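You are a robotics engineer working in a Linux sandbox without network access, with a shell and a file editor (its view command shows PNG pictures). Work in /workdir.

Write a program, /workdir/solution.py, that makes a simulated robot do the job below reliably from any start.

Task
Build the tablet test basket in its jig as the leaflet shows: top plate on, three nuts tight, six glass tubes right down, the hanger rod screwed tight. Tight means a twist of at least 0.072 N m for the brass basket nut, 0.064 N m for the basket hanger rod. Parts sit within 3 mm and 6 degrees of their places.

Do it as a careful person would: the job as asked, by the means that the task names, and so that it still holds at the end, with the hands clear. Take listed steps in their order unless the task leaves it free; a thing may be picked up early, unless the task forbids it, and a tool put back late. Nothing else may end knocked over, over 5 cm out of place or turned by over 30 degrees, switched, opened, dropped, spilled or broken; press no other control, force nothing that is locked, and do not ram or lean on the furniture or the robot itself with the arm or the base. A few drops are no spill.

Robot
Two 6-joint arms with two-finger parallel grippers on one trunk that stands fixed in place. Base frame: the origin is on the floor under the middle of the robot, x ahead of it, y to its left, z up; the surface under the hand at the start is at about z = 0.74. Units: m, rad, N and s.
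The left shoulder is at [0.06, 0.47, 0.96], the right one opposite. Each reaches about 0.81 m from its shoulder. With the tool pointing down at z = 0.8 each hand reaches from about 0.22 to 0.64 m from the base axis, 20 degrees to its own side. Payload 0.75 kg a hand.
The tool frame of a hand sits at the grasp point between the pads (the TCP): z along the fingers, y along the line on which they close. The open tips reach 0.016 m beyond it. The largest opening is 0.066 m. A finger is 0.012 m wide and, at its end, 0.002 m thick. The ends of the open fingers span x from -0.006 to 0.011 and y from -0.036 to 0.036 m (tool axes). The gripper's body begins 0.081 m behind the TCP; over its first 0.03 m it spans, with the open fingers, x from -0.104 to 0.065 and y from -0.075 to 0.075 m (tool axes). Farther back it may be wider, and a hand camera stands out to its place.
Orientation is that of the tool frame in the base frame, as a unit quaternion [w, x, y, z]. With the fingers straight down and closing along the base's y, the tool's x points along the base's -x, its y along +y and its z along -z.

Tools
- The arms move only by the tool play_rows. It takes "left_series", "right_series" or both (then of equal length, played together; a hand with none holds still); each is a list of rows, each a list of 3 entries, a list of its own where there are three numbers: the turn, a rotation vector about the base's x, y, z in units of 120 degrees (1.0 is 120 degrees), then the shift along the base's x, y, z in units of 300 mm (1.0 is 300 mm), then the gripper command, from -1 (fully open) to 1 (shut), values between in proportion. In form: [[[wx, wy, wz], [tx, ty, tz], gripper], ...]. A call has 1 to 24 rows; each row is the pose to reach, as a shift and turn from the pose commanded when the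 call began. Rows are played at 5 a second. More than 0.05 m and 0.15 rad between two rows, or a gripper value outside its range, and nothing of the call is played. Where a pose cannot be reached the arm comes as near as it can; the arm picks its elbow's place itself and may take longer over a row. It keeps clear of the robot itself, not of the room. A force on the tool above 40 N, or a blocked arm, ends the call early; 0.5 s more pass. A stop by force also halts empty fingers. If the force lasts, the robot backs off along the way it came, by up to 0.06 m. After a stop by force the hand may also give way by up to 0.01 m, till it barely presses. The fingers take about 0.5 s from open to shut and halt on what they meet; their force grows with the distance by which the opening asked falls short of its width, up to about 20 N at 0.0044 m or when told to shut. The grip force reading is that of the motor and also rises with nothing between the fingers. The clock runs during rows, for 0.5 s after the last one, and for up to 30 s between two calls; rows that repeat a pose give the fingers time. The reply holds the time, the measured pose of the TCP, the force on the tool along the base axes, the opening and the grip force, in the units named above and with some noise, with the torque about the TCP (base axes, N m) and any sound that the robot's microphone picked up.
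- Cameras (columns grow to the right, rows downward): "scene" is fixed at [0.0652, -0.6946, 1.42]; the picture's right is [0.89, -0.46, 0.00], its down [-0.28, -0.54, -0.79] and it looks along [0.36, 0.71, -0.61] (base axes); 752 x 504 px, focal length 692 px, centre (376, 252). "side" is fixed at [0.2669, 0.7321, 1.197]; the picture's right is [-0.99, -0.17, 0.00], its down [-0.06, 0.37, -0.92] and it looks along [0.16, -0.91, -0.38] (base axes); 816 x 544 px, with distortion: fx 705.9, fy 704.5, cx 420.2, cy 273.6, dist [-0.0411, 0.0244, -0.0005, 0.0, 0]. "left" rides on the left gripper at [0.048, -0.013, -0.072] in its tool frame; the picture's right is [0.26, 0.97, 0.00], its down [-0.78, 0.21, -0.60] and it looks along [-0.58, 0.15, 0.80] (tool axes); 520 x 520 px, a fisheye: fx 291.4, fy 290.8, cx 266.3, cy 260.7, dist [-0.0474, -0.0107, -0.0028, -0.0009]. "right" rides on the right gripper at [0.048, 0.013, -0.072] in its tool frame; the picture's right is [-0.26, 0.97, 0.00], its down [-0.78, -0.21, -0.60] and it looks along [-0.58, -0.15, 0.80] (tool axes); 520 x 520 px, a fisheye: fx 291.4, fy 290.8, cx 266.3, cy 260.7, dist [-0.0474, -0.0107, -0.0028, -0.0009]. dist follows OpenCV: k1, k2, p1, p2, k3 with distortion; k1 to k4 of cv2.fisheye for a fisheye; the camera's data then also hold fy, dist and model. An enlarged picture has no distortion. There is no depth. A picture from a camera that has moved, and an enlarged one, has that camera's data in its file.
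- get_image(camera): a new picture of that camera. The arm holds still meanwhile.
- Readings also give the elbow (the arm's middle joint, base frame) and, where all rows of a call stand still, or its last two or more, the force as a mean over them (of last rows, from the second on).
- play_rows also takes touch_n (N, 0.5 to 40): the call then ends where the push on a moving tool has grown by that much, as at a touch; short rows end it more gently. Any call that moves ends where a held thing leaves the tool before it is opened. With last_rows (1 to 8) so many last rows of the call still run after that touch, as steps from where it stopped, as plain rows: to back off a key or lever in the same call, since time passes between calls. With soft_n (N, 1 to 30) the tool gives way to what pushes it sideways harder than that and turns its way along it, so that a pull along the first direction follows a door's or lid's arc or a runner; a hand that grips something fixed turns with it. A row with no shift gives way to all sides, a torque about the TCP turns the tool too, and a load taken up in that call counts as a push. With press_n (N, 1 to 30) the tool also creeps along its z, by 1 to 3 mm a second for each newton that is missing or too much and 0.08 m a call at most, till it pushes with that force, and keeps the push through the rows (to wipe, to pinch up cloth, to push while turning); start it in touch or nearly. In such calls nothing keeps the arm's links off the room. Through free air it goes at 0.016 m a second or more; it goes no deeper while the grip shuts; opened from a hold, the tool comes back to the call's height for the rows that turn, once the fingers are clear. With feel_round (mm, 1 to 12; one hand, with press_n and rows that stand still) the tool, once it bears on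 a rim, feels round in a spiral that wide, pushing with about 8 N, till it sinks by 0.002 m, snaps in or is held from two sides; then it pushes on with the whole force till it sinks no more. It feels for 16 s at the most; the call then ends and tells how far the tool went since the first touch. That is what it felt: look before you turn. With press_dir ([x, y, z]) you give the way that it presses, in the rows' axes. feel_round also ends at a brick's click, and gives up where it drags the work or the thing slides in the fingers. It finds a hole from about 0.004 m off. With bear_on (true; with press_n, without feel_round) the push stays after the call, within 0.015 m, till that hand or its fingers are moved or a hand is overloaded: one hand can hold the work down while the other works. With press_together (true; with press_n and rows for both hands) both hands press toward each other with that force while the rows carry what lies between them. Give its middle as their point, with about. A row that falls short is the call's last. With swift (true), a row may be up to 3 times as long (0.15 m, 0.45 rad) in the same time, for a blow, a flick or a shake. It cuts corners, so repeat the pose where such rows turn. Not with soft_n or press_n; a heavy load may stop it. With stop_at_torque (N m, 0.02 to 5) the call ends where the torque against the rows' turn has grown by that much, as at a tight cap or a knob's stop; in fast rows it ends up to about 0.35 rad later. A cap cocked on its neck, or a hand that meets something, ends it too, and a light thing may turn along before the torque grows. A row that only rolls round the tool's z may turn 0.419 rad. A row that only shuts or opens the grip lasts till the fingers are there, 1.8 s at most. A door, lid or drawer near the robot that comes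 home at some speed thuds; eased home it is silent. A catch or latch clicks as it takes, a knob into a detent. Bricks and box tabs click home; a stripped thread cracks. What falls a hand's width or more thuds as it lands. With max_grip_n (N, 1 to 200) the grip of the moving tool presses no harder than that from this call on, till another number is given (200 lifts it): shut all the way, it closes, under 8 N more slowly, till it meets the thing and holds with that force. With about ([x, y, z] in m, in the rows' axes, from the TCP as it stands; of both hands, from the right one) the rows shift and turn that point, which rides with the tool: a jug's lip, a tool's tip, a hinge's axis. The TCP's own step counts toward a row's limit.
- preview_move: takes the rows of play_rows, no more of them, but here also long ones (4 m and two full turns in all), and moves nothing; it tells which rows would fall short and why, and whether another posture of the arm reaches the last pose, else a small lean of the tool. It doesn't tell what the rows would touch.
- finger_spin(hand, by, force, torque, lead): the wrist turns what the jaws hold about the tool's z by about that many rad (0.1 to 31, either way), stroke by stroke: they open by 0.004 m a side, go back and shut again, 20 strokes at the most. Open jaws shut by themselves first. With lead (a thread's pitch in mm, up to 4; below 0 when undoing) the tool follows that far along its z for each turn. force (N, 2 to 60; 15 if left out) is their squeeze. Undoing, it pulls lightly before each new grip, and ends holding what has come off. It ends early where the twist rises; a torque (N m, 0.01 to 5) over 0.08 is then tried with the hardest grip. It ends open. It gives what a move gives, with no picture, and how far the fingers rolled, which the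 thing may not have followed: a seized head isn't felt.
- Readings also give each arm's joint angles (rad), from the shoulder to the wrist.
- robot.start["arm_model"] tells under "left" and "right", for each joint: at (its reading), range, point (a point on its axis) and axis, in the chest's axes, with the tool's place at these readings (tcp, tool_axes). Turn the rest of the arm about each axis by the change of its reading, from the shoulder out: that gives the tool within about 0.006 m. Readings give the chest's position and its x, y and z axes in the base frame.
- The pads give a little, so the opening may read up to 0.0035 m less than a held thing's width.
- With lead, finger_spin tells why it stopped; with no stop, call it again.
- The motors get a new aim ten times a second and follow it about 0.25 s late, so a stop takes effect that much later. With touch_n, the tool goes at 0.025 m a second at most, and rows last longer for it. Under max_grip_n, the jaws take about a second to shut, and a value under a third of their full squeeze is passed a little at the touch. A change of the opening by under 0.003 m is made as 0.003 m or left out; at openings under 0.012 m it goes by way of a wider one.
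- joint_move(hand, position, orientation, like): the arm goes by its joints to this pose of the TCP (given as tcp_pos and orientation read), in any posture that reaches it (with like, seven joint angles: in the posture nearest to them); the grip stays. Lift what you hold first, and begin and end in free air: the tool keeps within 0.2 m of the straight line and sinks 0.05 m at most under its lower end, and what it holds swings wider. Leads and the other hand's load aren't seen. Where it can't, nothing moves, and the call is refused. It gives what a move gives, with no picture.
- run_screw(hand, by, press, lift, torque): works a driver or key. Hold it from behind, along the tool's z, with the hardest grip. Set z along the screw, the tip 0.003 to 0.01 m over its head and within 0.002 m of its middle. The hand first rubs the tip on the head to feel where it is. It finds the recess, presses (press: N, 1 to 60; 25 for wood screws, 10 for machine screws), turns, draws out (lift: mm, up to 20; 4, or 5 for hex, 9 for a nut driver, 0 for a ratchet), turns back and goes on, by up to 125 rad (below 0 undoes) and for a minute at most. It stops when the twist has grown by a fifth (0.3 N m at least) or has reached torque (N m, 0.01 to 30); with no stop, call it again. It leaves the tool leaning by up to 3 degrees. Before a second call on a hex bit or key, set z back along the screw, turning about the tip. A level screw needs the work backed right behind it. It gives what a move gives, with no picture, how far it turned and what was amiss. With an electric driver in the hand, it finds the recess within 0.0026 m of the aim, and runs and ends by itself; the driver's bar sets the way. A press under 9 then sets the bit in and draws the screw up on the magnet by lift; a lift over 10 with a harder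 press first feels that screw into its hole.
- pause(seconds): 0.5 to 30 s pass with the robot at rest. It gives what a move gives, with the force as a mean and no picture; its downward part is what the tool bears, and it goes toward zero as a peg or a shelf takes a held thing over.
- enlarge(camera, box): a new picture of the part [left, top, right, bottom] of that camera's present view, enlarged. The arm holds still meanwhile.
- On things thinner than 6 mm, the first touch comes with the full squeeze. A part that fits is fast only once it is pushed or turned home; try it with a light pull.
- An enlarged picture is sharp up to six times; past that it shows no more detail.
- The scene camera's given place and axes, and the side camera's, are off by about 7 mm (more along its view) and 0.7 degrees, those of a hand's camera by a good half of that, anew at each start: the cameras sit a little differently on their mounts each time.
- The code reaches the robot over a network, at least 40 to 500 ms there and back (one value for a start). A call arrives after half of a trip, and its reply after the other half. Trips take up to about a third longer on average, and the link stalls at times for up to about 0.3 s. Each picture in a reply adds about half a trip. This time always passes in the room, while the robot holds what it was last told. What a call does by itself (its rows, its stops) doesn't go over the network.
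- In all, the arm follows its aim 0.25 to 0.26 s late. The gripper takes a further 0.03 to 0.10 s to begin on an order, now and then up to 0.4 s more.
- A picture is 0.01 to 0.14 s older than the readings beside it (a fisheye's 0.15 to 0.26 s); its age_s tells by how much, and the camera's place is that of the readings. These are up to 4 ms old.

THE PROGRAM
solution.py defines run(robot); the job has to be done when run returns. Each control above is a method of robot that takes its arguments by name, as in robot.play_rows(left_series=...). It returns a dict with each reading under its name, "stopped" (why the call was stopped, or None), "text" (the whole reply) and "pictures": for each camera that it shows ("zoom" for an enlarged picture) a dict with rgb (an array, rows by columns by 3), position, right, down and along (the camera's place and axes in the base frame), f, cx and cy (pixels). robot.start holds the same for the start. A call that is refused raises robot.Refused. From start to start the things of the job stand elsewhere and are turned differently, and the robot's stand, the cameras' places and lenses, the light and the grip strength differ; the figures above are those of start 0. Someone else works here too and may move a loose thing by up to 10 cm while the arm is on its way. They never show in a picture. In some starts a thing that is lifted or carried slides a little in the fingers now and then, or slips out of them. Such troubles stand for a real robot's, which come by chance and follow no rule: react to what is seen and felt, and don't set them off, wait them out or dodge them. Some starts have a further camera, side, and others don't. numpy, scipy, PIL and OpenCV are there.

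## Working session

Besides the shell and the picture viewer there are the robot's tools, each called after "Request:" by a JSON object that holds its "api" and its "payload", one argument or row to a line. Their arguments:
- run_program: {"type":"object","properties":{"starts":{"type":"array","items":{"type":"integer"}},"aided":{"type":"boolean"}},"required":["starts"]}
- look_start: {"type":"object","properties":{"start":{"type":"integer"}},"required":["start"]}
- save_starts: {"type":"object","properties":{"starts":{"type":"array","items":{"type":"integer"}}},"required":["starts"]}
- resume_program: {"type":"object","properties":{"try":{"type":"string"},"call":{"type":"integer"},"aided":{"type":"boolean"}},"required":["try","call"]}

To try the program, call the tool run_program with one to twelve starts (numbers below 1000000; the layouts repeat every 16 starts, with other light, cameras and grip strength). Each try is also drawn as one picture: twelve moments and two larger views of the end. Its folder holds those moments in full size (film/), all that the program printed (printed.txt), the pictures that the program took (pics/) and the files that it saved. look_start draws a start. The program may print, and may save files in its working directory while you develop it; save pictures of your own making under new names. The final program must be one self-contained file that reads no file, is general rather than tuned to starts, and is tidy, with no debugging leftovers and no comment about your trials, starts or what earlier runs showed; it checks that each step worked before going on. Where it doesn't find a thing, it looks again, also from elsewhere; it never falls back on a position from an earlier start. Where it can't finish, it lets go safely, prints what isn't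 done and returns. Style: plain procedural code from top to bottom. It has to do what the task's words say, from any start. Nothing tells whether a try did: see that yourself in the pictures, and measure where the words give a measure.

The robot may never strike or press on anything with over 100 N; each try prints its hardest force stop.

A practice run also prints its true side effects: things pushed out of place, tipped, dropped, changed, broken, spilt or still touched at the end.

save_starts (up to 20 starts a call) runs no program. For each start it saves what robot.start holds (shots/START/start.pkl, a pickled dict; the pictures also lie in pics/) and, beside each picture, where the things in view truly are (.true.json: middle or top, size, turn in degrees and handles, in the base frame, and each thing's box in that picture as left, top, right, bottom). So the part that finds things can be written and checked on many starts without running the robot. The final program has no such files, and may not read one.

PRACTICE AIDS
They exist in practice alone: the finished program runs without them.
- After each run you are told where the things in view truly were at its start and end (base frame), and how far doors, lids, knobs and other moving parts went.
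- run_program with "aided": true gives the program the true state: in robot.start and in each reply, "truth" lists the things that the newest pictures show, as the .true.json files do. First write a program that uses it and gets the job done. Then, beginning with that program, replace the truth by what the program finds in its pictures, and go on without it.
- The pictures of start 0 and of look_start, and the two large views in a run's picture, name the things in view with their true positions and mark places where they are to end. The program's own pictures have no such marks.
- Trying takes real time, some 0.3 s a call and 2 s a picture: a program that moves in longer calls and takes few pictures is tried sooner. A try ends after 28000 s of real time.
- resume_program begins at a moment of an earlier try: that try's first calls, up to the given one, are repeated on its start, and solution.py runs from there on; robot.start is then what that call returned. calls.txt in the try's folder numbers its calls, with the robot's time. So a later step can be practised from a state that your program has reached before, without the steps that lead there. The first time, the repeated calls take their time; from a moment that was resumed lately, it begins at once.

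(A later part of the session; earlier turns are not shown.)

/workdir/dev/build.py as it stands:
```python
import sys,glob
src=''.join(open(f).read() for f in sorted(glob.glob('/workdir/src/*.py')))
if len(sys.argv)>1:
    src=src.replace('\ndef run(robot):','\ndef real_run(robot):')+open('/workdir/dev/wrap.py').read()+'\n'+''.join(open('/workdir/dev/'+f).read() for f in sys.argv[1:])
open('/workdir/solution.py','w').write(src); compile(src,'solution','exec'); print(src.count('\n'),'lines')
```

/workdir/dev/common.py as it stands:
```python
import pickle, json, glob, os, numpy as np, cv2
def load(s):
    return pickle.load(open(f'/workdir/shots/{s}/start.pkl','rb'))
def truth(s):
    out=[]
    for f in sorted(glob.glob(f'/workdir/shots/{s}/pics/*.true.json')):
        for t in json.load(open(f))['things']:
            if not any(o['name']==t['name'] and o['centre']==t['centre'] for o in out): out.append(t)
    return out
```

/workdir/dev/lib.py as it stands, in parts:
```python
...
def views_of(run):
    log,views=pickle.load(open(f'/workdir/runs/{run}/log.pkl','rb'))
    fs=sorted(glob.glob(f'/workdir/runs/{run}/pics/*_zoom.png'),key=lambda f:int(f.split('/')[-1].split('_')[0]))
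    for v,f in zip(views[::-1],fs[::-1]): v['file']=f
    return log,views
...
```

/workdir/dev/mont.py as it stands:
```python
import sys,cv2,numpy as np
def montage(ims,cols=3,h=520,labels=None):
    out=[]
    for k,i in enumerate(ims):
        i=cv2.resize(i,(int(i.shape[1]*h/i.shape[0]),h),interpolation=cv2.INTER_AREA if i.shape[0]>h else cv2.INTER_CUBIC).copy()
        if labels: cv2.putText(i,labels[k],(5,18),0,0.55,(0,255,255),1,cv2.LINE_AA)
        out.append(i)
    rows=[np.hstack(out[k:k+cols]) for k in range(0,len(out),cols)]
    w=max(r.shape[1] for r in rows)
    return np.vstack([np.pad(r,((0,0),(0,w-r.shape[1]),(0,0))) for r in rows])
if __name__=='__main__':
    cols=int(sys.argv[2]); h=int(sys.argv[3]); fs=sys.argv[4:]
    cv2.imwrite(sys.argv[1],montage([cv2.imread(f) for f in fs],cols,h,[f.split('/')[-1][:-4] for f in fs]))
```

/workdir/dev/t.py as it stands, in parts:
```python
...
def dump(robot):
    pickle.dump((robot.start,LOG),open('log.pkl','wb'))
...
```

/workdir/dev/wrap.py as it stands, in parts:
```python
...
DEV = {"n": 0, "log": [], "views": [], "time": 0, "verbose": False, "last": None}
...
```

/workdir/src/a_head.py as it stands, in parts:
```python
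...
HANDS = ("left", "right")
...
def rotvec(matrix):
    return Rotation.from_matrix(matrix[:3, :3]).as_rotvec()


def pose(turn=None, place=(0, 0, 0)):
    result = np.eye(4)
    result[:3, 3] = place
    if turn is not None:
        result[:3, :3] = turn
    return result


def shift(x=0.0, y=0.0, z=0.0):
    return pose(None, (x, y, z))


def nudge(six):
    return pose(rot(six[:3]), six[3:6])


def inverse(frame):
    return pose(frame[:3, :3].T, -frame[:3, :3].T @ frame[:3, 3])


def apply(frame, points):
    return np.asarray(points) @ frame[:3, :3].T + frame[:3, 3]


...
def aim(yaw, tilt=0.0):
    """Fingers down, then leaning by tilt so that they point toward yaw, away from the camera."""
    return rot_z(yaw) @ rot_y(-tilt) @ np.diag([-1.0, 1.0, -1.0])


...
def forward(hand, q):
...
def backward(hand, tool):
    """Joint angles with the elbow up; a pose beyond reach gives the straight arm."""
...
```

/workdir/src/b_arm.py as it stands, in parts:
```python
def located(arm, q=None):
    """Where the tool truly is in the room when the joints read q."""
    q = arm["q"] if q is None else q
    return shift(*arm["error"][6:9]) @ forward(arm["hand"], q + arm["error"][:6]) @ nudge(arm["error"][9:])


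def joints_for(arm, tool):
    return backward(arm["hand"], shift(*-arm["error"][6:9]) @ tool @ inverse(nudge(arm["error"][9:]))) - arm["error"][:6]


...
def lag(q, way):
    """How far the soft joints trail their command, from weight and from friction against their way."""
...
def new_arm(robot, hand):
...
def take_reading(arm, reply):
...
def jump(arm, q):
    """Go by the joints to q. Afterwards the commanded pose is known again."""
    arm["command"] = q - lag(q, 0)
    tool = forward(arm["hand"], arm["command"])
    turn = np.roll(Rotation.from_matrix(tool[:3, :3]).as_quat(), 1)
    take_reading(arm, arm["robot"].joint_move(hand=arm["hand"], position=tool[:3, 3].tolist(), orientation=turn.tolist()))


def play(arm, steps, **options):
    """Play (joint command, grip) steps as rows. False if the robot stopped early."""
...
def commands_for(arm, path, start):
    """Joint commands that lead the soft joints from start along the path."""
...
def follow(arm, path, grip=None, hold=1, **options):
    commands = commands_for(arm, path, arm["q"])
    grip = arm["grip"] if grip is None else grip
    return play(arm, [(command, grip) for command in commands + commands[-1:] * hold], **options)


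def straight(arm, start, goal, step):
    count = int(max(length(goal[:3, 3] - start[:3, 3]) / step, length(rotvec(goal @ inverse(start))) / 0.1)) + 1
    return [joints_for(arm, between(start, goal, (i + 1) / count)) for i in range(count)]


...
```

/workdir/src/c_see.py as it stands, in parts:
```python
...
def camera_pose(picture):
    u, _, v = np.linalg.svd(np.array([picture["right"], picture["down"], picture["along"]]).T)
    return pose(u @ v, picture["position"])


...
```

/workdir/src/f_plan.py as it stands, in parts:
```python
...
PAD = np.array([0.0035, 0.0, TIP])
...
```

```bash
cd /workdir/dev; cat > l7.py <<'EOF'
exec(open('lib.py').read())
D=pickle.load(open('/tmp/D.pkl','rb'))
def cam(j): return camera_pose(j)
for s in (7,3,5):
    log,views=views_of(f'019_start{s}'); V={v['n']:v for v in views}
    first=[l for l in log if l[1]=='play_rows']
    Dn={d['n']:d for d in D if d['s']==s}
    for h in HANDS:
        P=[(v,cam(json.load(open(v['file'][:-4]+'.json')))) for v in views if v['hand']==h]
        Ms=[inverse(forward(h,v['q']))@c for v,c in P]; M=Ms[0]@nudge(np.mean([np.r_[rotvec(inverse(Ms[0])@m),(inverse(Ms[0])@m)[:3,3]] for m in Ms],0))
        Q={v['n']:backward(h,c@inverse(M)) for v,c in P}
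        E=[(Dn[n-1],Q[n],Q.get(n+1)) for n in Q if n-1 in Dn and Dn[n-1]['q'][2]>0.8 and not Dn[n-1]['opt'] and abs(Dn[n-1]['F'][2])<4.5]
        if len(E)<30: continue
        a=np.array([(q-d['q'])*d['way'] for d,q,_ in E])*1e3; r=np.array([(d['q']-d['tgt'])*d['way'] for d,q,_ in E])*1e3
        b=np.array([(q2-q)*d['way'] for d,q,q2 in E if q2 is not None])*1e3
        print(s,h,len(E),'later',a.mean(0),a.std(0),'corr',np.array([np.corrcoef(a[:,j],r[:,j])[0,1] for j in range(6)]))
        print('      second',b.mean(0),b.std(0),'res sd',r.std(0),'->',(r+a).std(0))
EOF
python3 l7.py
```

```text
7 left 77 later [0.14 0.22 0.66 0.13 0.56 0.1 ] [0.9  1.46 2.58 1.54 1.74 2.02] corr [-0.14 -0.04  0.12 -0.42 -0.03 -0.32]
      second [0.11 0.23 0.46 0.02 0.1  0.04] [0.14 0.15 0.22 0.09 0.16 0.15] res sd [3.49 3.89 5.77 3.73 5.68 5.42] -> [3.48 4.09 6.59 3.38 5.89 5.13]
7 right 98 later [ 0.12  0.37  0.51  0.    0.09 -0.08] [0.77 0.79 1.47 1.44 1.48 1.67] corr [-0.19 -0.17 -0.13 -0.41 -0.18 -0.4 ]
      second [0.08 0.37 0.53 0.03 0.09 0.04] [0.14 0.29 0.3  0.07 0.16 0.17] res sd [2.33 3.73 5.53 3.39 5.77 4.57] -> [2.31 3.68 5.53 3.1  5.69 4.19]
3 left 126 later [ 0.45  0.23 -0.25  0.32 -0.1   0.43] [1.38 1.85 3.26 1.77 2.15 2.31] corr [-0.16 -0.2  -0.24 -0.17 -0.19 -0.17]
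      second [0.05 0.16 0.33 0.01 0.1  0.01] [0.12 0.16 0.58 0.08 0.43 0.14] res sd [3.81 5.37 7.86 4.59 5.78 6.3 ] -> [3.84 5.32 7.75 4.63 5.78 6.32]
3 right 50 later [0.09 0.21 0.52 0.01 0.17 0.04] [0.67 0.97 1.37 1.13 1.37 1.18] corr [-0.21  0.03  0.12 -0.2   0.06 -0.11]
      second [0.08 0.12 0.31 0.02 0.07 0.04] [0.28 0.19 0.3  0.05 0.2  0.3 ] res sd [4.16 5.45 7.52 4.08 4.61 5.11] -> [4.07 5.56 7.8  4.02 4.89 5.11]
5 left 102 later [ 0.07 -0.27  0.18  0.19  0.31  0.23] [1.27 2.25 3.85 1.02 1.79 1.8 ] corr [ 0.08 -0.12  0.03 -0.42 -0.22 -0.16]
      second [0.05 0.11 0.16 0.04 0.12 0.06] [0.17 0.24 0.31 0.15 0.29 0.19] res sd [3.55 4.36 6.43 2.99 4.45 4.87] -> [3.86 4.66 7.58 2.72 4.42 4.92]
5 right 62 later [0.06 0.18 0.38 0.24 0.45 0.02] [0.63 0.88 1.48 1.09 1.38 1.49] corr [-0.17 -0.12 -0.13 -0.14 -0.07 -0.14]
      second [0.08 0.09 0.15 0.02 0.09 0.06] [0.2  0.22 0.33 0.27 0.24 0.27] res sd [ 5.28 11.95 15.42  3.67  9.21  6.75] -> [ 5.21 11.88 15.29  3.68  9.22  6.71]
```

```bash
cd /workdir/dev; cat > ar.py <<'EOF'
def main(robot):
    arm = new_arm(robot, "left"); rng = np.random.default_rng(1); R = []
    home = pose(aim(-0.6, 0.2), (0.40, 0.12, 0.92))
    jump(arm, backward("left", home))
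    goals = [shift(*(rng.uniform(-1, 1, 3) * [0.008, 0.008, 0.02])) @ home for _ in range(10)]
    for mode in ("plain", "ease", "dither", "ease3"):
        for goal in goals:
            q0 = arm["q"]; path = straight(arm, located(arm), goal, 0.006); tgt = path[-1]
            if mode in ("ease", "ease3"):
                prev = path[-2] if len(path) > 1 else q0
                path = path[:-1] + [tgt + (prev - tgt) * k for k in ((0.4, 0.12, 0) if mode == "ease" else (0.5, 0.25, 0.12, 0.05, 0))]
            if mode == "dither":
                cs = commands_for(arm, path, q0); mid = tgt - lag(tgt, 0); amp = cs[-1] - mid
                play(arm, [(c, -1) for c in cs + [mid + amp * k for k in (1.6, -1.6, 1.4, -1.2, 1.0, -0.8, 0.5, 0)]])
            else:
                follow(arm, path)
            qs = [arm["q"]]
            for _ in range(2):
                take_reading(arm, robot.pause(seconds=0.5)); qs.append(arm["q"])
            R.append((mode, q0, tgt, qs, arm["way"].copy(), arm["command"].copy()))
    pickle.dump(R, open("R.pkl", "wb"))
EOF
python3 build.py ar.py
```

```text
1584 lines
```

Request:
{"api": "run_program", "payload": {
  "starts": [3,7]
}}

```text
start 3: the program ran to its end; ended at 193 s after 121 calls; force stops 0; side effects: none; picture: runs/020_start3/film.png
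truly, at the start (base frame, m): basket top plate middle [0.355, 0.224, 0.752], turned -42.0 degrees; glass basket tube middle [0.295, 0.049, 0.787], turned 80.0 degrees; glass basket tube middle [0.311, -0.007, 0.787], turned -99.0 degrees; glass basket tube middle [0.303, -0.059, 0.787], turned -99.0 degrees; glass basket tube middle [0.541, 0.014, 0.779], turned -9.0 degrees; glass basket tube middle [0.371, -0.016, 0.787], turned -99.0 degrees; glass basket tube middle [0.607, -0.147, 0.779], turned 4.0 degrees; brass basket nut middle [0.517, 0.41, 0.746], turned 123.0 degrees; brass basket nut middle [0.553, 0.28, 0.746], turned 12.0 degrees; brass basket nut middle [0.448, 0.359, 0.746], turned -138.0 degrees; basket hanger rod middle [0.587, 0.337, 0.79], turned 87.0 degrees; tube draining board middle [0.341, -0.012, 0.751], turned -99.0 degrees; basket frame middle [0.492, 0.13, 0.788], turned -90.0 degrees; hanger stand middle [0.587, 0.337, 0.753], turned -93.0 degrees; basket leaflet middle [0.74, 0.118, 0.873], turned -88.0 degrees
truly, at the end (base frame, m): basket top plate middle [0.355, 0.224, 0.752], turned -42.0 degrees; glass basket tube middle [0.295, 0.049, 0.787], turned 80.0 degrees; glass basket tube middle [0.311, -0.007, 0.787], turned -99.0 degrees; glass basket tube middle [0.303, -0.059, 0.787], turned -99.0 degrees; glass basket tube middle [0.541, 0.014, 0.779], turned -9.0 degrees; glass basket tube middle [0.371, -0.016, 0.787], turned -99.0 degrees; glass basket tube middle [0.607, -0.147, 0.779], turned 4.0 degrees; brass basket nut middle [0.517, 0.41, 0.746], turned 123.0 degrees; brass basket nut middle [0.553, 0.28, 0.746], turned 12.0 degrees; brass basket nut middle [0.448, 0.359, 0.746], turned -138.0 degrees; basket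 hanger rod middle [0.587, 0.337, 0.79], turned 87.0 degrees; basket frame middle [0.492, 0.13, 0.788], turned -90.0 degrees; tube draining board middle [0.341, -0.012, 0.751], turned -99.0 degrees; hanger stand middle [0.587, 0.337, 0.753], turned -93.0 degrees; basket leaflet middle [0.74, 0.118, 0.873], turned -88.0 degrees

start 7: the program ran to its end; ended at 225 s after 121 calls; force stops 0; side effects: none; picture: runs/020_start7/film.png
truly, at the start (base frame, m): basket top plate middle [0.363, 0.112, 0.752], turned 109.0 degrees; glass basket tube middle [0.322, -0.201, 0.787], turned 144.0 degrees; glass basket tube middle [0.307, -0.261, 0.787], turned -64.0 degrees; glass basket tube middle [0.362, -0.391, 0.779], turned 68.0 degrees; glass basket tube middle [0.535, -0.16, 0.779], turned 20.0 degrees; glass basket tube middle [0.361, -0.234, 0.787], turned -64.0 degrees; glass basket tube middle [0.384, -0.281, 0.787], turned -64.0 degrees; brass basket nut middle [0.485, 0.27, 0.746], turned 73.0 degrees; brass basket nut middle [0.495, 0.197, 0.746], turned -80.0 degrees; brass basket nut middle [0.479, 0.068, 0.746], turned 105.0 degrees; basket hanger rod middle [0.565, -0.021, 0.79], turned 96.0 degrees; basket frame middle [0.442, -0.07, 0.788], turned -90.0 degrees; hanger stand middle [0.565, -0.021, 0.753], turned -84.0 degrees; red hose plug middle [0.368, 0.405, 0.747], turned 180.0 degrees; blue hose plug middle [0.33, 0.423, 0.747], turned 180.0 degrees; basket leaflet middle [0.71, 0.015, 0.873], turned -90.0 degrees
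truly, at the end (base frame, m): basket top plate middle [0.363, 0.112, 0.752], turned 109.0 degrees; glass basket tube middle [0.322, -0.201, 0.787], turned 144.0 degrees; glass basket tube middle [0.307, -0.261, 0.787], turned -64.0 degrees; glass basket tube middle [0.362, -0.391, 0.779], turned 68.0 degrees; glass basket tube middle [0.535, -0.16, 0.779], turned 20.0 degrees; glass basket tube middle [0.361, -0.234, 0.787], turned -64.0 degrees; glass basket tube middle [0.384, -0.281, 0.787], turned -64.0 degrees; brass basket nut middle [0.485, 0.27, 0.746], turned 73.0 degrees; brass basket nut middle [0.495, 0.197, 0.746], turned -80.0 degrees; brass basket nut middle [0.479, 0.068, 0.746], turned 105.0 degrees; basket hanger rod middle [0.565, -0.021, 0.79], turned 96.0 degrees; basket frame middle [0.442, -0.07, 0.788], turned -90.0 degrees; hanger stand middle [0.565, -0.021, 0.753], turned -84.0 degrees; basket leaflet middle [0.71, 0.015, 0.873], turned -90.0 degrees; red hose plug middle [0.368, 0.405, 0.747], turned 180.0 degrees; tube draining board middle [0.334, -0.248, 0.751], turned -64.0 degrees
```

```bash
cd /workdir/dev; cat > ar2.py <<'EOF'
exec(open('lib.py').read())
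for run in sys.argv[1:]:
    R=pickle.load(open(f'../runs/{run}/R.pkl','rb'))
    for mode in dict.fromkeys(r[0] for r in R):
        E=[r for r in R if r[0]==mode]
        e=np.array([[apply(forward('left',q),PAD)-apply(forward('left',r[2]),PAD) for q in r[3]] for r in E])*1e3
        j=np.array([r[3][-1]-r[2] for r in E])*1e3
        print(run,mode,'mean',e[:,-1].mean(0),'sd',e[:,0].std(0),e[:,-1].std(0),'move1',(e[:,1]-e[:,0]).std(0),'move2',(e[:,2]-e[:,1]).std(0),'joint sd',j.std(0),'way',(j*[r[4] for r in E]).mean(0))
    for r in R[:20]: print(r[0],np.round((r[2]-r[1])*1e3),np.round((r[3][-1]-r[2])*1e3,1))
EOF
python3 ar2.py 020_start3 020_start7
```

```text
020_start3 plain mean [ 0.39 -0.52  1.04] sd [1.01 0.69 0.85] [1.21 1.1  1.37] move1 [0.22 0.23 0.36] move2 [0.2  0.26 0.33] joint sd [1.03 2.81 7.63 2.02 5.12 3.71] way [-0.11  0.81  6.2   0.28 -0.31  0.7 ]
020_start3 ease mean [ 0.77 -0.24  0.78] sd [0.91 0.94 1.37] [1.05 1.21 1.88] move1 [0.14 0.18 0.41] move2 [0.2  0.19 0.31] joint sd [1.48 2.12 3.54 2.67 3.51 2.5 ] way [ 0.16  1.25  3.07  1.19 -2.99  0.52]
020_start3 dither mean [ 0.66  0.02 -0.43] sd [0.76 0.83 2.68] [0.69 0.81 2.49] move1 [0.19 0.13 0.17] move2 [0.07 0.08 0.18] joint sd [0.88 5.73 3.79 2.25 1.99 1.99] way [-0.59  5.17  0.8  -1.42 -0.67 -0.27]
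020_start3 ease3 mean [ 1.48 -0.11  0.85] sd [1.24 0.85 1.61] [1.45 1.09 2.03] move1 [0.15 0.2  0.3 ] move2 [0.18 0.17 0.3 ] joint sd [2.26 1.74 5.72 1.86 3.58 2.76] way [1.39 0.04 4.56 0.47 0.44 1.75]
plain [  9.  24.  42.  -2. -51.  16.] [-0.6 -3.4 11.4 -1.6 -7.9  3.9]
plain [ -4.  28. -91.   1.  63.  -6.] [-1.5  2.5 -4.1  1.9 -3.3  1.8]
plain [  1. -16.   8.  -2.  13.  -2.] [-1.  -5.8  7.8  2.6 -6.9 -4.6]
plain [-11. -34.  57.   1. -17. -10.] [-2.7 -3.8  6.9  4.2 -5.1 -8.9]
plain [ 12.  24.  -5.  -5. -17.  17.] [-2.7  0.7 -8.8  3.   3.3 -8. ]
plain [-10.  23. -43.  -1.  26.  -4.] [-0.4 -1.3 -4.  -1.3 -1.7 -3.9]
plain [ -3. -27.   1.   1.  34.   2.] [ 0.9  2.5 -8.5  3.2 -0.9 -1.9]
plain [  7. -18.  -0.  -6.  24.  11.] [-1.  -3.9  0.9  4.2 -1.  -2.3]
plain [ 24.  37.   8.  -8. -42.  25.] [-0.3  0.  -1.8  3.5  6.8 -1.9]
plain [-31. -21. -26.   2.  43. -30.] [ -0.9   1.4 -13.3   3.9   7.9  -1.6]
ease [  26.   14.  105.   -6. -117.   23.] [-0.4  1.3  0.5  3.4  3.2 -0.4]
ease [ -4.  24. -80.  -4.  52.  -1.] [ 1.3 -4.  -0.6 -4.1 -3.4  0.7]
ease [ -2. -10.   4.   4.  13.  -1.] [-1.6 -1.2  4.3  5.6 -4.2 -6.4]
ease [-11. -39.  61.  -2. -20.  -9.] [ 3.3 -3.2  1.2 -2.   2.1  2. ]
ease [  6.  23.   1.   1. -24.   6.] [-0.2 -0.1  3.3  1.  -2.  -3. ]
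ease [-12.  24. -55.   1.  31.  -9.] [-0.2  0.5 -3.5  1.6 -4.9 -2.6]
ease [ -3. -29.   0.  -2.  37.   1.] [-0.6 -2.8 -2.9  0.9 -4.9 -2.6]
ease [  8. -12.  -6.  -3.  28.  12.] [ 2.7 -2.9 -3.5 -1.5 -9.7  1.5]
ease [ 21.  36.  13.  -3. -34.  22.] [ 1.5  3.   4.2  0.2 -1.6  0.9]
ease [-33. -24. -32.   5.  51. -32.] [ 0.  -1.7 -6.7  2.6 -1.1 -2.5]
020_start7 plain mean [ 0.69 -0.44  0.15] sd [0.73 0.73 1.04] [0.95 1.09 1.58] move1 [0.21 0.22 0.38] move2 [0.21 0.24 0.39] joint sd [1.89 2.23 5.49 2.61 2.36 4.35] way [-0.13  0.97  4.66 -1.77 -0.49 -0.84]
020_start7 ease mean [ 1.02 -0.91  0.77] sd [1.09 1.13 1.59] [1.36 1.4  1.98] move1 [0.14 0.21 0.37] move2 [0.22 0.15 0.27] joint sd [1.33 2.3  5.7  2.69 3.61 2.53] way [ 0.63  1.11  5.22 -1.03 -0.49 -0.4 ]
020_start7 dither mean [ 0.87 -0.35  0.55] sd [0.74 0.54 1.57] [0.59 0.4  1.63] move1 [0.14 0.15 0.15] move2 [0.12 0.12 0.12] joint sd [1.11 3.86 2.3  1.69 1.48 3.01] way [ 0.61  3.45  1.01  0.4  -1.07  0.55]
020_start7 ease3 mean [ 0.49 -0.56 -0.19] sd [0.96 1.07 0.83] [1.22 1.31 1.48] move1 [0.2  0.22 0.35] move2 [0.19 0.17 0.47] joint sd [1.13 2.79 6.5  3.24 3.81 2.6 ] way [ 0.57  1.34  5.59 -0.54 -2.14 -0.7 ]
plain [  8. -20.  64.   0. -61.  17.] [ 2.1  0.1  0.9 -0.5 -2.7 -0. ]
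plain [ -7.  25. -81.  -0.  58.  -2.] [-0.6  2.8 -8.8  0.3 -0.1 -2.3]
plain [ -0. -16.  13.  -0.  10.   2.] [ 0.7 -1.   5.7 -2.8 -7.4  5.7]
plain [-13. -39.  59.   6. -17. -21.] [ 4.1  2.3 -0.5 -6.  -1.2 10.7]
plain [  5.  18.   2.   5. -21.  -2.] [ 3.5  2.8  2.6 -2.3 -3.4 -4.3]
plain [-16.  21. -54.   4.  32.  -8.] [ 2.5  2.4 -7.4 -2.7 -2.2  5.9]
plain [ -6. -31.   4.   3.  34.  -8.] [-0.3 -2.   3.8 -2.5 -4.5  4.6]
plain [  8. -13. -12.   0.  28.   5.] [ 0.3  1.3 -6.8  1.4  0.4  4. ]
plain [ 23.  32.  16.  -5. -44.  19.] [-1.8 -1.4  7.8  4.1 -6.  -1.6]
plain [-30. -19. -35.   2.  55. -30.] [-1.  -4.  -3.3 -1.5 -4.2  1.8]
ease [  26.   20.   95.   -1. -104.   20.] [-1.3 -1.9  8.7  4.2 -6.4 -1.4]
ease [ -3.  27. -89.  -5.  62.  -0.] [-1.8 -0.7 -2.4  4.  -5.5  3.1]
ease [  1. -13.   6.  -4.  15.  -3.] [ 1.6 -0.8  1.4 -3.6  3.  -1. ]
ease [-14. -39.  63.   7. -27. -14.] [-0.8 -3.9  5.6  2.4 -6.7 -1.8]
ease [ 10.  24.  -4.  -4. -16.  10.] [ 0.4  2.3 -8.9  0.7 -3.9 -4. ]
ease [-13.  21. -43.   1.  33.  -8.] [-0.1 -0.7 -1.8 -1.4 -9.1  0.6]
ease [ -3. -28.  -2.   1.  41.  -2.] [ 0.5 -3.4 -5.5 -3.4 -8.3  4.7]
ease [  7. -12.  -3.   1.  32.   5.] [ 3.1  0.5 -5.5  0.9 -7.4  3. ]
ease [ 20.  33.  15.  -5. -36.  20.] [ 0.2  4.1  5.1  1.7 -5.3 -1.2]
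ease [-32. -25. -32.   4.  55. -30.] [-0.  -0.2 -7.1 -1.9  0.1  1.1]
```

```bash
cd /workdir/dev; cat > ar.py <<'EOF'
def main(robot):
    arm = new_arm(robot, "left"); rng = np.random.default_rng(1); R = []
    home = pose(aim(-0.6, 0.2), (0.40, 0.12, 0.92))
    jump(arm, backward("left", home))
    def go(mode, goal):
        q0 = arm["q"]; path = straight(arm, DEV.get("at", home), goal, 0.006); tgt = path[-1]
        cs = commands_for(arm, path, joints_for(arm, DEV.get("at", home))); DEV["at"] = goal
        play(arm, [(c, -1) for c in cs + cs[-1:] + ([tgt - lag(tgt, 0)] if mode.startswith("relax") else [])])
        R.append((mode, q0, tgt, [arm["q"]], arm["way"].copy(), arm["command"].copy(), arm["force"], DEV["last"]["left_joint angles"]))
    for k in range(12):
        go("repeat", shift(0.006 * (k % 2), 0.004 * (k % 2), -0.015 * (k % 2)) @ home)
    for k in range(12):
        go("relax_repeat", shift(0.006 * (k % 2), 0.004 * (k % 2), -0.015 * (k % 2)) @ home)
    for k in range(14):
        go("tiny", shift(0.0005 * k, 0.0005 * k, -0.015 - 0.001 * k) @ home)
    for k in range(14):
        go("relax", shift(*(rng.uniform(-1, 1, 3) * [0.008, 0.008, 0.02])) @ home)
    pickle.dump(R, open("R.pkl", "wb"))
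EOF
python3 build.py ar.py; cat > ar2.py <<'EOF'
exec(open('lib.py').read())
for run in sys.argv[1:]:
    R=pickle.load(open(f'../runs/{run}/R.pkl','rb'))
    for r in R:
        A,B=forward('left',r[3][-1]),forward('left',r[2])
        print(r[0],r[4].astype(int),np.round((A-B)[:3,3]*1e3,1),np.round(rotvec(A@inverse(B))*1e3,1),np.round((r[3][-1]-r[2])*1e3,1),r[6])
EOF
```

```text
1581 lines
```

Request:
{"api": "run_program", "payload": {
  "starts": [3]
}}

```text
start 3: the program ran to its end; ended at 83 s after 53 calls; force stops 0; side effects: none; picture: runs/021_start3/film.png
truly, at the start (base frame, m): basket top plate middle [0.355, 0.224, 0.752], turned -42.0 degrees; glass basket tube middle [0.295, 0.049, 0.787], turned 80.0 degrees; glass basket tube middle [0.311, -0.007, 0.787], turned -99.0 degrees; glass basket tube middle [0.303, -0.059, 0.787], turned -99.0 degrees; glass basket tube middle [0.541, 0.014, 0.779], turned -9.0 degrees; glass basket tube middle [0.371, -0.016, 0.787], turned -99.0 degrees; glass basket tube middle [0.607, -0.147, 0.779], turned 4.0 degrees; brass basket nut middle [0.517, 0.41, 0.746], turned 123.0 degrees; brass basket nut middle [0.553, 0.28, 0.746], turned 12.0 degrees; brass basket nut middle [0.448, 0.359, 0.746], turned -138.0 degrees; basket hanger rod middle [0.587, 0.337, 0.79], turned 87.0 degrees; tube draining board middle [0.341, -0.012, 0.751], turned -99.0 degrees; basket frame middle [0.492, 0.13, 0.788], turned -90.0 degrees; hanger stand middle [0.587, 0.337, 0.753], turned -93.0 degrees; basket leaflet middle [0.74, 0.118, 0.873], turned -88.0 degrees
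truly, at the end (base frame, m): basket top plate middle [0.355, 0.224, 0.752], turned -42.0 degrees; glass basket tube middle [0.295, 0.049, 0.787], turned 80.0 degrees; glass basket tube middle [0.311, -0.007, 0.787], turned -99.0 degrees; glass basket tube middle [0.303, -0.059, 0.787], turned -99.0 degrees; glass basket tube middle [0.541, 0.014, 0.779], turned -9.0 degrees; glass basket tube middle [0.371, -0.016, 0.787], turned -99.0 degrees; glass basket tube middle [0.607, -0.147, 0.779], turned 4.0 degrees; brass basket nut middle [0.517, 0.41, 0.746], turned 123.0 degrees; brass basket nut middle [0.553, 0.28, 0.746], turned 12.0 degrees; brass basket nut middle [0.448, 0.359, 0.746], turned -138.0 degrees; basket hanger rod middle [0.587, 0.337, 0.79], turned 87.0 degrees; basket frame middle [0.492, 0.13, 0.788], turned -90.0 degrees; tube draining board middle [0.341, -0.012, 0.751], turned -99.0 degrees; hanger stand middle [0.587, 0.337, 0.753], turned -93.0 degrees; basket leaflet middle [0.74, 0.118, 0.873], turned -88.0 degrees
```

```bash
cd /workdir/dev; python3 ar2.py 021_start3
```

```text
repeat [0 0 0 0 0 0] [-0.2  1.7  7.1] [-7.4 -5.2  5.8] [  2.3 -17.2   3.4  -0.9   5.   -3. ] [-3.2  3.7  0.8]
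repeat [ 1  1  1 -1 -1  1] [-0.5  0.5 -1. ] [-1.6 -3.  -4. ] [-0.1 -2.8  8.6  0.6 -9.2  3.3] [ 0.3 -0.8  1.1]
repeat [-1 -1 -1  1  1 -1] [0.  0.3 2.4] [-5.2 -8.1 -4.1] [-0.2 -8.9  6.9  2.  -7.6  2.9] [ 0.7 -0.4 -2.2]
repeat [ 1  1  1 -1 -1  1] [-0.9 -1.1 -0.2] [ 0.5 -3.7 -5.8] [-3.9 -0.6  2.   3.2 -3.6  0.5] [ 0.7 -1.6  2.2]
repeat [-1 -1 -1  1  1 -1] [ 1.  -1.2  1.9] [-2.7 -4.7  1.7] [-1.  -0.1 -5.7  2.4  0.8 -3.6] [ 0.6  0.3 -2.4]
repeat [ 1  1  1 -1 -1  1] [0.2 0.5 0.4] [ 3.1 -0.1  0.6] [ 0.1  0.1 -1.8  2.6  3.9 -1.3] [ 1.1 -0.6  1.9]
repeat [-1 -1 -1  1  1 -1] [ 2.1 -0.5  0.3] [-1.3 -7.   2.5] [ 0.6  2.1 -3.5  5.4 -4.2 -4.1] [ 0.3 -0.3 -2.8]
repeat [ 1  1  1 -1 -1  1] [-0.6  0.3  0.6] [ 2.9 -0.   2.5] [-1.6 -1.5 -0.   3.2  3.8 -5.2] [-0.2 -0.8  2.3]
repeat [-1 -1 -1  1  1 -1] [ 2.2 -0.1  1.9] [-2.7 -4.7  1.7] [ 2.6 -0.1 -5.8  1.6  0.6  0.4] [ 1.2  0.3 -3.1]
repeat [ 1  1  1 -1 -1  1] [-0.1  0.8  0.3] [ 0.5 -1.6 -0.1] [ 0.4 -2.8  3.5  1.7 -1.5 -0.2] [ 1.1 -1.   1.8]
repeat [-1 -1 -1  1  1 -1] [ 1.8 -1.   1.6] [-4.4 -4.2 -0.4] [ 1.4  0.9 -6.2 -0.3 -0.9  1.9] [-0.2  0.2 -2.5]
repeat [ 1  1  1 -1 -1  1] [-1.2 -0.2 -0.1] [1.2 0.5 0.4] [-2.5 -1.3  2.3  1.2  0.3 -3.4] [ 0.2 -1.2  2.2]
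relax_repeat [-1 -1 -1  1  1 -1] [ 1.7 -0.1  0.2] [-3.3 -6.6  1.8] [ 1.3 -0.2  0.7  3.3 -7.4 -1.9] [-0.9  1.1 -1.7]
relax_repeat [ 1  1  1 -1 -1  1] [ 0.9 -0.1  0. ] [-3.8 -2.3 -0.4] [ 1.8 -0.3  1.1 -1.5 -5.3  2.6] [ 2.6 -3.7  0.5]
relax_repeat [-1 -1 -1  1  1 -1] [ 1.7 -0.9 -0.4] [-2.7 -4.7  1.7] [ 0.5  3.3 -3.   2.3 -5.4 -2.2] [-0.9  0.6 -0.4]
relax_repeat [ 1  1  1 -1 -1  1] [-0.2 -0.4 -1.1] [1.8 2.4 0.4] [-0.8  3.5 -2.1 -0.4  1.6 -0.9] [-0.8  0.8 -1.1]
relax_repeat [-1 -1 -1  1  1 -1] [-0.5 -1.   1.1] [-0.6 -5.4  0. ] [-3.9 -2.4  0.5  5.  -2.1 -5.7] [0.7 0.  0.2]
relax_repeat [ 1  1  1 -1 -1  1] [-0.6 -1.2 -0.7] [1.2 0.5 0.4] [-3.   3.  -2.4  1.3  0.8 -4. ] [-0.8  0.5 -0.7]
relax_repeat [-1 -1 -1  1  1 -1] [ 1.3 -1.8  1.1] [-4.  -2.1  2.1] [-0.3  3.3 -8.6 -0.9  1.1 -2. ] [ 0.9 -1.5  0.8]
relax_repeat [ 1  1  1 -1 -1  1] [-0.1 -0.6  0.4] [-0.7  1.1  0.2] [-0.6  0.8 -2.7 -1.4  2.2 -0.2] [-1.4  1.2 -1. ]
relax_repeat [-1 -1 -1  1  1 -1] [ 1.8 -1.6 -0.8] [-6.3 -3.6 -0.6] [ 1.3  4.4 -3.2 -2.1 -8.4  2.2] [ 2.  -3.4  0.8]
relax_repeat [ 1  1  1 -1 -1  1] [ 1.7 -1.  -1.2] [-1.2 -1.1 -2.2] [ 1.4  6.5 -6.  -0.8 -2.2  3.9] [ 1.6 -1.5  0.6]
relax_repeat [-1 -1 -1  1  1 -1] [1.3 0.2 0.5] [-4.4 -4.2 -0.4] [ 2.4 -1.7  1.8 -0.4 -6.3  2.7] [ 1.8 -1.   0. ]
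relax_repeat [ 1  1  1 -1 -1  1] [-1.2 -1.9 -0.5] [-1.2 -1.1 -2.2] [-4.6  1.4 -0.2  0.6 -2.6 -2.8] [ 4.4 -3.6 -0.4]
tiny [-1 -1  1  1 -1 -1] [-0.3  0.3 -0.8] [ 2.1 -4.1 -1.8] [-1.8 -1.   4.9  5.4 -5.1 -2.4] [ 4.3 -3.9 -1.1]
tiny [ 1  1  1  1 -1  1] [ 0.3  0.8 -1.5] [ 2.1 -4.1 -1.8] [-0.1  0.   5.7  5.1 -7.1 -0.6] [-0.7  0.3  1.7]
tiny [ 1  1  1  1 -1  1] [-0.1  0.6 -1.4] [ 4.7 -2.9 -3.5] [-1.3  1.   3.4  5.9 -2.9 -0.1] [-0.1 -0.2  1.4]
tiny [ 1  1  1  1 -1  1] [-0.5  0.6 -1.8] [ 4.5 -2.8 -1.6] [-2.   0.7  5.4  6.4 -4.6 -3.1] [-0.7  0.   2. ]
tiny [ 1  1  1  1 -1  1] [-0.5  0.5 -1. ] [ 4.5 -2.8 -1.6] [-2.2 -0.1  3.8  6.3 -2.2 -3.1] [-0.4  0.2  1.5]
tiny [ 1  1  1  1 -1  1] [-0.   0.6 -1.4] [ 4.5 -2.8 -1.6] [-1.2  1.2  3.   6.1 -2.8 -2.1] [-1.5  0.2  1.9]
tiny [ 1  1  1  1 -1  1] [-0.   0.  -1.3] [ 4.5 -2.8 -1.6] [-2.1  2.5  0.7  6.3 -1.7 -3.1] [ 1.5 -1.2  1.6]
tiny [ 1  1  1  1 -1  1] [-0.3 -0.3 -0.6] [ 2.1 -4.1 -1.8] [-2.7  0.1  2.4  5.6 -3.7 -3.4] [-0.3 -1.   1.9]
tiny [ 1  1  1  1 -1  1] [-0.   0.1 -0.7] [ 2.1 -4.1 -1.8] [-1.6 -0.   3.   5.4 -4.2 -2.2] [ 0.1 -0.7  2.6]
tiny [ 1  1  1  1 -1  1] [-0.7  0.4 -1.8] [ 2.1 -4.1 -1.8] [-2.3 -0.7  8.   5.7 -8.6 -3.3] [ 1.  -0.7  2.1]
tiny [ 1  1  1  1 -1  1] [-0.7  0.3 -1.4] [ 2.1 -4.1 -1.8] [-2.4 -1.   7.1  5.7 -7.3 -3.4] [ 0.4 -1.2  1.9]
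tiny [ 1  1  1  1 -1  1] [-0.1  1.  -2.2] [ 6.6 -3.5 -3.3] [-1.4  1.9  4.9  8.2 -4.3 -1.7] [-1.   1.5  1.9]
tiny [ 1  1  1  1 -1  1] [ 0.1  0.8 -1.5] [ 6.  -5.4 -3.3] [-1.8  0.8  4.3  9.5 -4.4 -2.7] [ 0.4 -1.2  2.2]
tiny [ 1  1  1  1 -1  1] [ 0.3  1.1 -0.9] [ 3.4 -6.6 -1.5] [-0.8 -1.7  6.6  8.6 -7.  -3.2] [ 0.2 -0.6  1.7]
relax [-1 -1  1  1  1 -1] [ 0.4 -0.  -1.1] [ 2.1 -4.1 -1.8] [-1.1  1.5  1.8  5.2 -4.6 -1.6] [-2.   0.  -1.1]
relax [-1  1 -1  1  1 -1] [-0.2 -1.4  2.3] [-6.1 -3.7 -2.5] [-1.5 -3.8 -0.9 -1.9 -2.3  1.5] [-0.2 -0.3 -0.4]
relax [-1 -1  1  1  1 -1] [ 0.7 -0.8 -1. ] [-1.6 -3.  -4. ] [-0.4  2.5 -0.1  0.6 -5.8  3.3] [ 2.4 -1.9 -0.1]
relax [-1 -1  1  1 -1 -1] [ 1.7  0.5 -1.3] [-1.2 -1.1 -2.2] [ 3.8  2.9  0.4 -1.2 -5.2  6.3] [ 2.2 -1.3  0.3]
relax [ 1  1  1 -1 -1  1] [-0.6 -0.6 -0.4] [-1.2 -1.1 -2.2] [-1.7 -0.3  2.2 -0.  -3.5  0.4] [ 0.2  0.3 -0.4]
relax [-1  1 -1  1  1 -1] [-0.8 -0.8  0.8] [-4.4 -4.2 -0.4] [-2.5 -4.1  4.6  0.8 -6.6 -2.8] [ 2.  -2.3  0.5]
relax [-1 -1 -1  1  1 -1] [ 0.4 -1.3  1.4] [-5.  -6.1 -0.3] [-1.7 -2.  -0.6  1.7 -5.1 -2.2] [ 2.8 -2.7  0.7]
relax [ 1 -1 -1 -1  1  1] [ 1.2 -0.6 -0.2] [-4.2 -4.3 -2.3] [ 1.2  0.6  0.7 -0.3 -7.5  3.3] [ 0.5 -0.6 -0.7]
relax [ 1  1  1 -1 -1  1] [-1.3  0.8  0.7] [-2.5  1.4 -2.5] [ 0.6 -5.9  7.2 -3.8 -2.2  4.3] [-1.3  1.7 -1.4]
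relax [-1 -1 -1  1  1 -1] [ 2.2 -0.6  1.2] [-0.4 -5.5 -1.9] [ 1.2  2.6 -7.6  3.4  0.9  2.3] [ 1.4 -2.3  0.7]
relax [ 1  1  1  1 -1  1] [0.4 0.1 0.1] [-1.4 -1.  -0.3] [ 1.  -0.4  0.7 -0.4 -2.   1.4] [-0.9  1.  -0.7]
relax [ 1 -1 -1 -1  1  1] [ 1.1 -1.2 -0.6] [-4.6 -6.2 -4.1] [ -0.3   1.2   1.3   0.9 -10.3   3.1] [ 0.5 -0.4 -1. ]
relax [-1 -1  1  1 -1 -1] [-0.7 -0.6 -0.9] [ 0.3 -3.6 -3.9] [-3.  -0.6  4.4  3.3 -6.  -0.6] [-1.5  1.7 -1.9]
relax [ 1 -1 -1 -1  1  1] [ 1.  -0.9  1.3] [-3.3 -8.7 -3.9] [-1.1 -2.1  0.   4.2 -6.3  1.1] [ 0.9  0.9 -0.3]
```

```bash
cd /workdir/dev; cat > ar3.py <<'EOF'
exec(open('lib.py').read())
log,_=pickle.load(open('../runs/021_start3/log.pkl','rb'))
for l in [l for l in log if l[1]=='play_rows'][:38]:
    r=l[3]; a={'hand':'left'}; take_reading(a,r); j=np.array(r['left_joint angles'])
    print(np.array(r['left_tcp_pos'])*1e3,np.array(r['left_elbow'])*1e3,(j*1e3).astype(int),np.round(a['q']*1e3).astype(int))
EOF
python3 ar3.py
```

```text
[399.8 121.7 927.1] [ 171.1  352.  1218.8] [ 815  361    0 1538  -49 1038  241] [-815  363 1537   49 1038 -242]
[405.5 124.5 904. ] [ 179.1  346.9 1213. ] [ 801  398    0 1560  -47  983  218] [-802  399 1561   48  983 -220]
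[400.  120.3 922.4] [ 172.   350.  1217.7] [ 817  372    0 1541  -51 1026  234] [-818  371 1540   52 1026 -236]
[405.1 122.9 904.8] [ 179.1  346.  1213. ] [ 805  401    0 1555  -51  990  223] [-806  401 1554   51  989 -223]
[401.  118.8 921.9] [ 174.1  347.9 1217. ] [ 819  380    0 1527  -52 1035  241] [-818  380 1528   52 1034 -242]
[406.2 124.5 905.4] [ 179.9  346.1 1213.1] [ 801  401    0 1550  -51  997  225] [-802  402 1550   50  996 -225]
[402.1 119.5 920.3] [ 175.1  347.8 1215.9] [ 815  382    0 1529  -52 1030  239] [-817  382 1530   55 1029 -243]
[405.4 124.3 905.6] [ 178.9  345.9 1212.9] [ 803  400    0 1552  -51  997  227] [-803  400 1552   51  996 -229]
[402.2 119.9 921.9] [ 174.1  349.2 1216. ] [ 815  380    0 1527  -51 1035  236] [-815  380 1528   52 1034 -238]
[405.9 124.8 905.3] [ 178.9  347.1 1212.9] [ 801  400    0 1555  -51  993  223] [-801  399 1556   49  991 -224]
[401.8 119.  921.6] [ 174.  348. 1216.] [ 817  382    0 1527  -52 1035  239] [-816  381 1527   50 1033 -237]
[404.8 123.8 904.9] [ 179.   346.  1212.8] [ 805  400    0 1555  -47  993  225] [-804  400 1554   49  993 -227]
[401.7 119.9 920.2] [ 174.   349.  1215.9] [ 815  380    0 1532  -52 1028  239] [-816  380 1534   53 1026 -241]
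[406.9 123.9 905. ] [ 180.   347.2 1212.9] [ 799  401    0 1553  -45  988  220] [-800  401 1553   46  987 -221]
[401.7 119.1 919.6] [ 175.   347.8 1216.1] [ 817  382    0 1531  -51 1030  237] [-817  383 1530   52 1028 -241]
[405.8 123.6 903.9] [ 179.9  346.  1211.9] [ 803  405    0 1550  -47  995  222] [-802  405 1550   47  994 -225]
[399.5 119.  921.1] [ 173.1  347.8 1217.1] [ 820  379    0 1534  -54 1031  243] [-821  378 1534   55 1031 -245]
[405.4 122.8 904.3] [ 179.8  345.1 1212. ] [ 805  405    0 1550  -49  995  227] [-805  405 1550   49  993 -228]
[401.3 118.2 921.1] [ 173.7  348.1 1216.2] [ 819  382    0 1525  -49 1035  239] [-818  383 1525   49 1034 -241]
[405.9 123.4 905.4] [ 180.1  345.9 1213.1] [ 801  403    0 1546  -45  997  222] [-802  402 1549   46  995 -224]
[401.8 118.4 919.2] [ 174.9  348.2 1216. ] [ 815  386    0 1529  -47 1028  236] [-816  384 1530   48 1025 -237]
[407.7 123.  903.8] [ 180.7  345.  1212. ] [ 801  408    0 1546  -47  991  220] [-800  408 1546   47  990 -220]
[401.3 120.2 920.5] [ 174.   349.  1217.1] [ 815  379    0 1534  -49 1028  234] [-815  378 1535   49 1027 -236]
[404.8 122.1 904.5] [ 180.1  345.  1211.9] [ 806  403    0 1550  -49  993  227] [-806  403 1552   48  990 -227]
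[399.7 120.3 904.2] [ 177.   344.9 1214.2] [ 819  398    0 1562  -56  988  243] [-819  397 1563   57  986 -244]
[400.8 121.3 902.5] [ 176.8  345.1 1213. ] [ 815  398    0 1566  -54  981  239] [-816  399 1566   56  981 -240]
[400.9 121.6 901.6] [ 177.9  344.9 1212.7] [ 815  400    0 1567  -56  981  239] [-816  401 1565   57  982 -238]
[401.  122.1 900.2] [ 177.9  344.9 1212.7] [ 815  403    0 1567  -56  979  239] [-815  402 1569   57  977 -240]
[401.5 122.5 900. ] [ 179.   345.  1212.9] [ 813  403    0 1567  -56  979  237] [-813  403 1569   57  977 -238]
[402.5 123.1 898.6] [ 179.   344.  1212.1] [ 812  407    0 1567  -56  974  236] [-811  405 1569   56  973 -236]
[403.  123.  897.7] [ 179.   344.  1212.1] [ 810  407    0 1571  -56  970  236] [-810  408 1569   56  972 -235]
[403.2 123.2 897.4] [ 179.9  344.1 1211.9] [ 810  407    0 1571  -56  969  236] [-809  406 1572   55  967 -234]
[404.  124.1 896.3] [ 179.9  345.1 1212. ] [ 806  407    0 1574  -56  963  232] [-806  408 1574   54  963 -231]
[403.8 124.9 894.2] [ 180.   344.1 1212.1] [ 806  408    0 1580  -56  958  232] [-806  408 1581   55  956 -230]
[404.3 125.3 893.6] [ 180.9  344.  1210.9] [ 805  410    0 1580  -56  956  230] [-804  409 1581   54  954 -229]
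[405.4 126.5 891.8] [ 181.9  343.9 1211.1] [ 801  414    0 1581  -56  955  227] [-802  413 1581   57  954 -226]
[406.1 126.8 891.5] [ 181.9  343.9 1211.1] [ 799  414    0 1581  -56  953  223] [-800  414 1581   58  951 -225]
[406.8 127.6 891.1] [ 182.   344.8 1211.1] [ 798  414    0 1583  -56  949  222] [-798  413 1585   56  946 -224]
```

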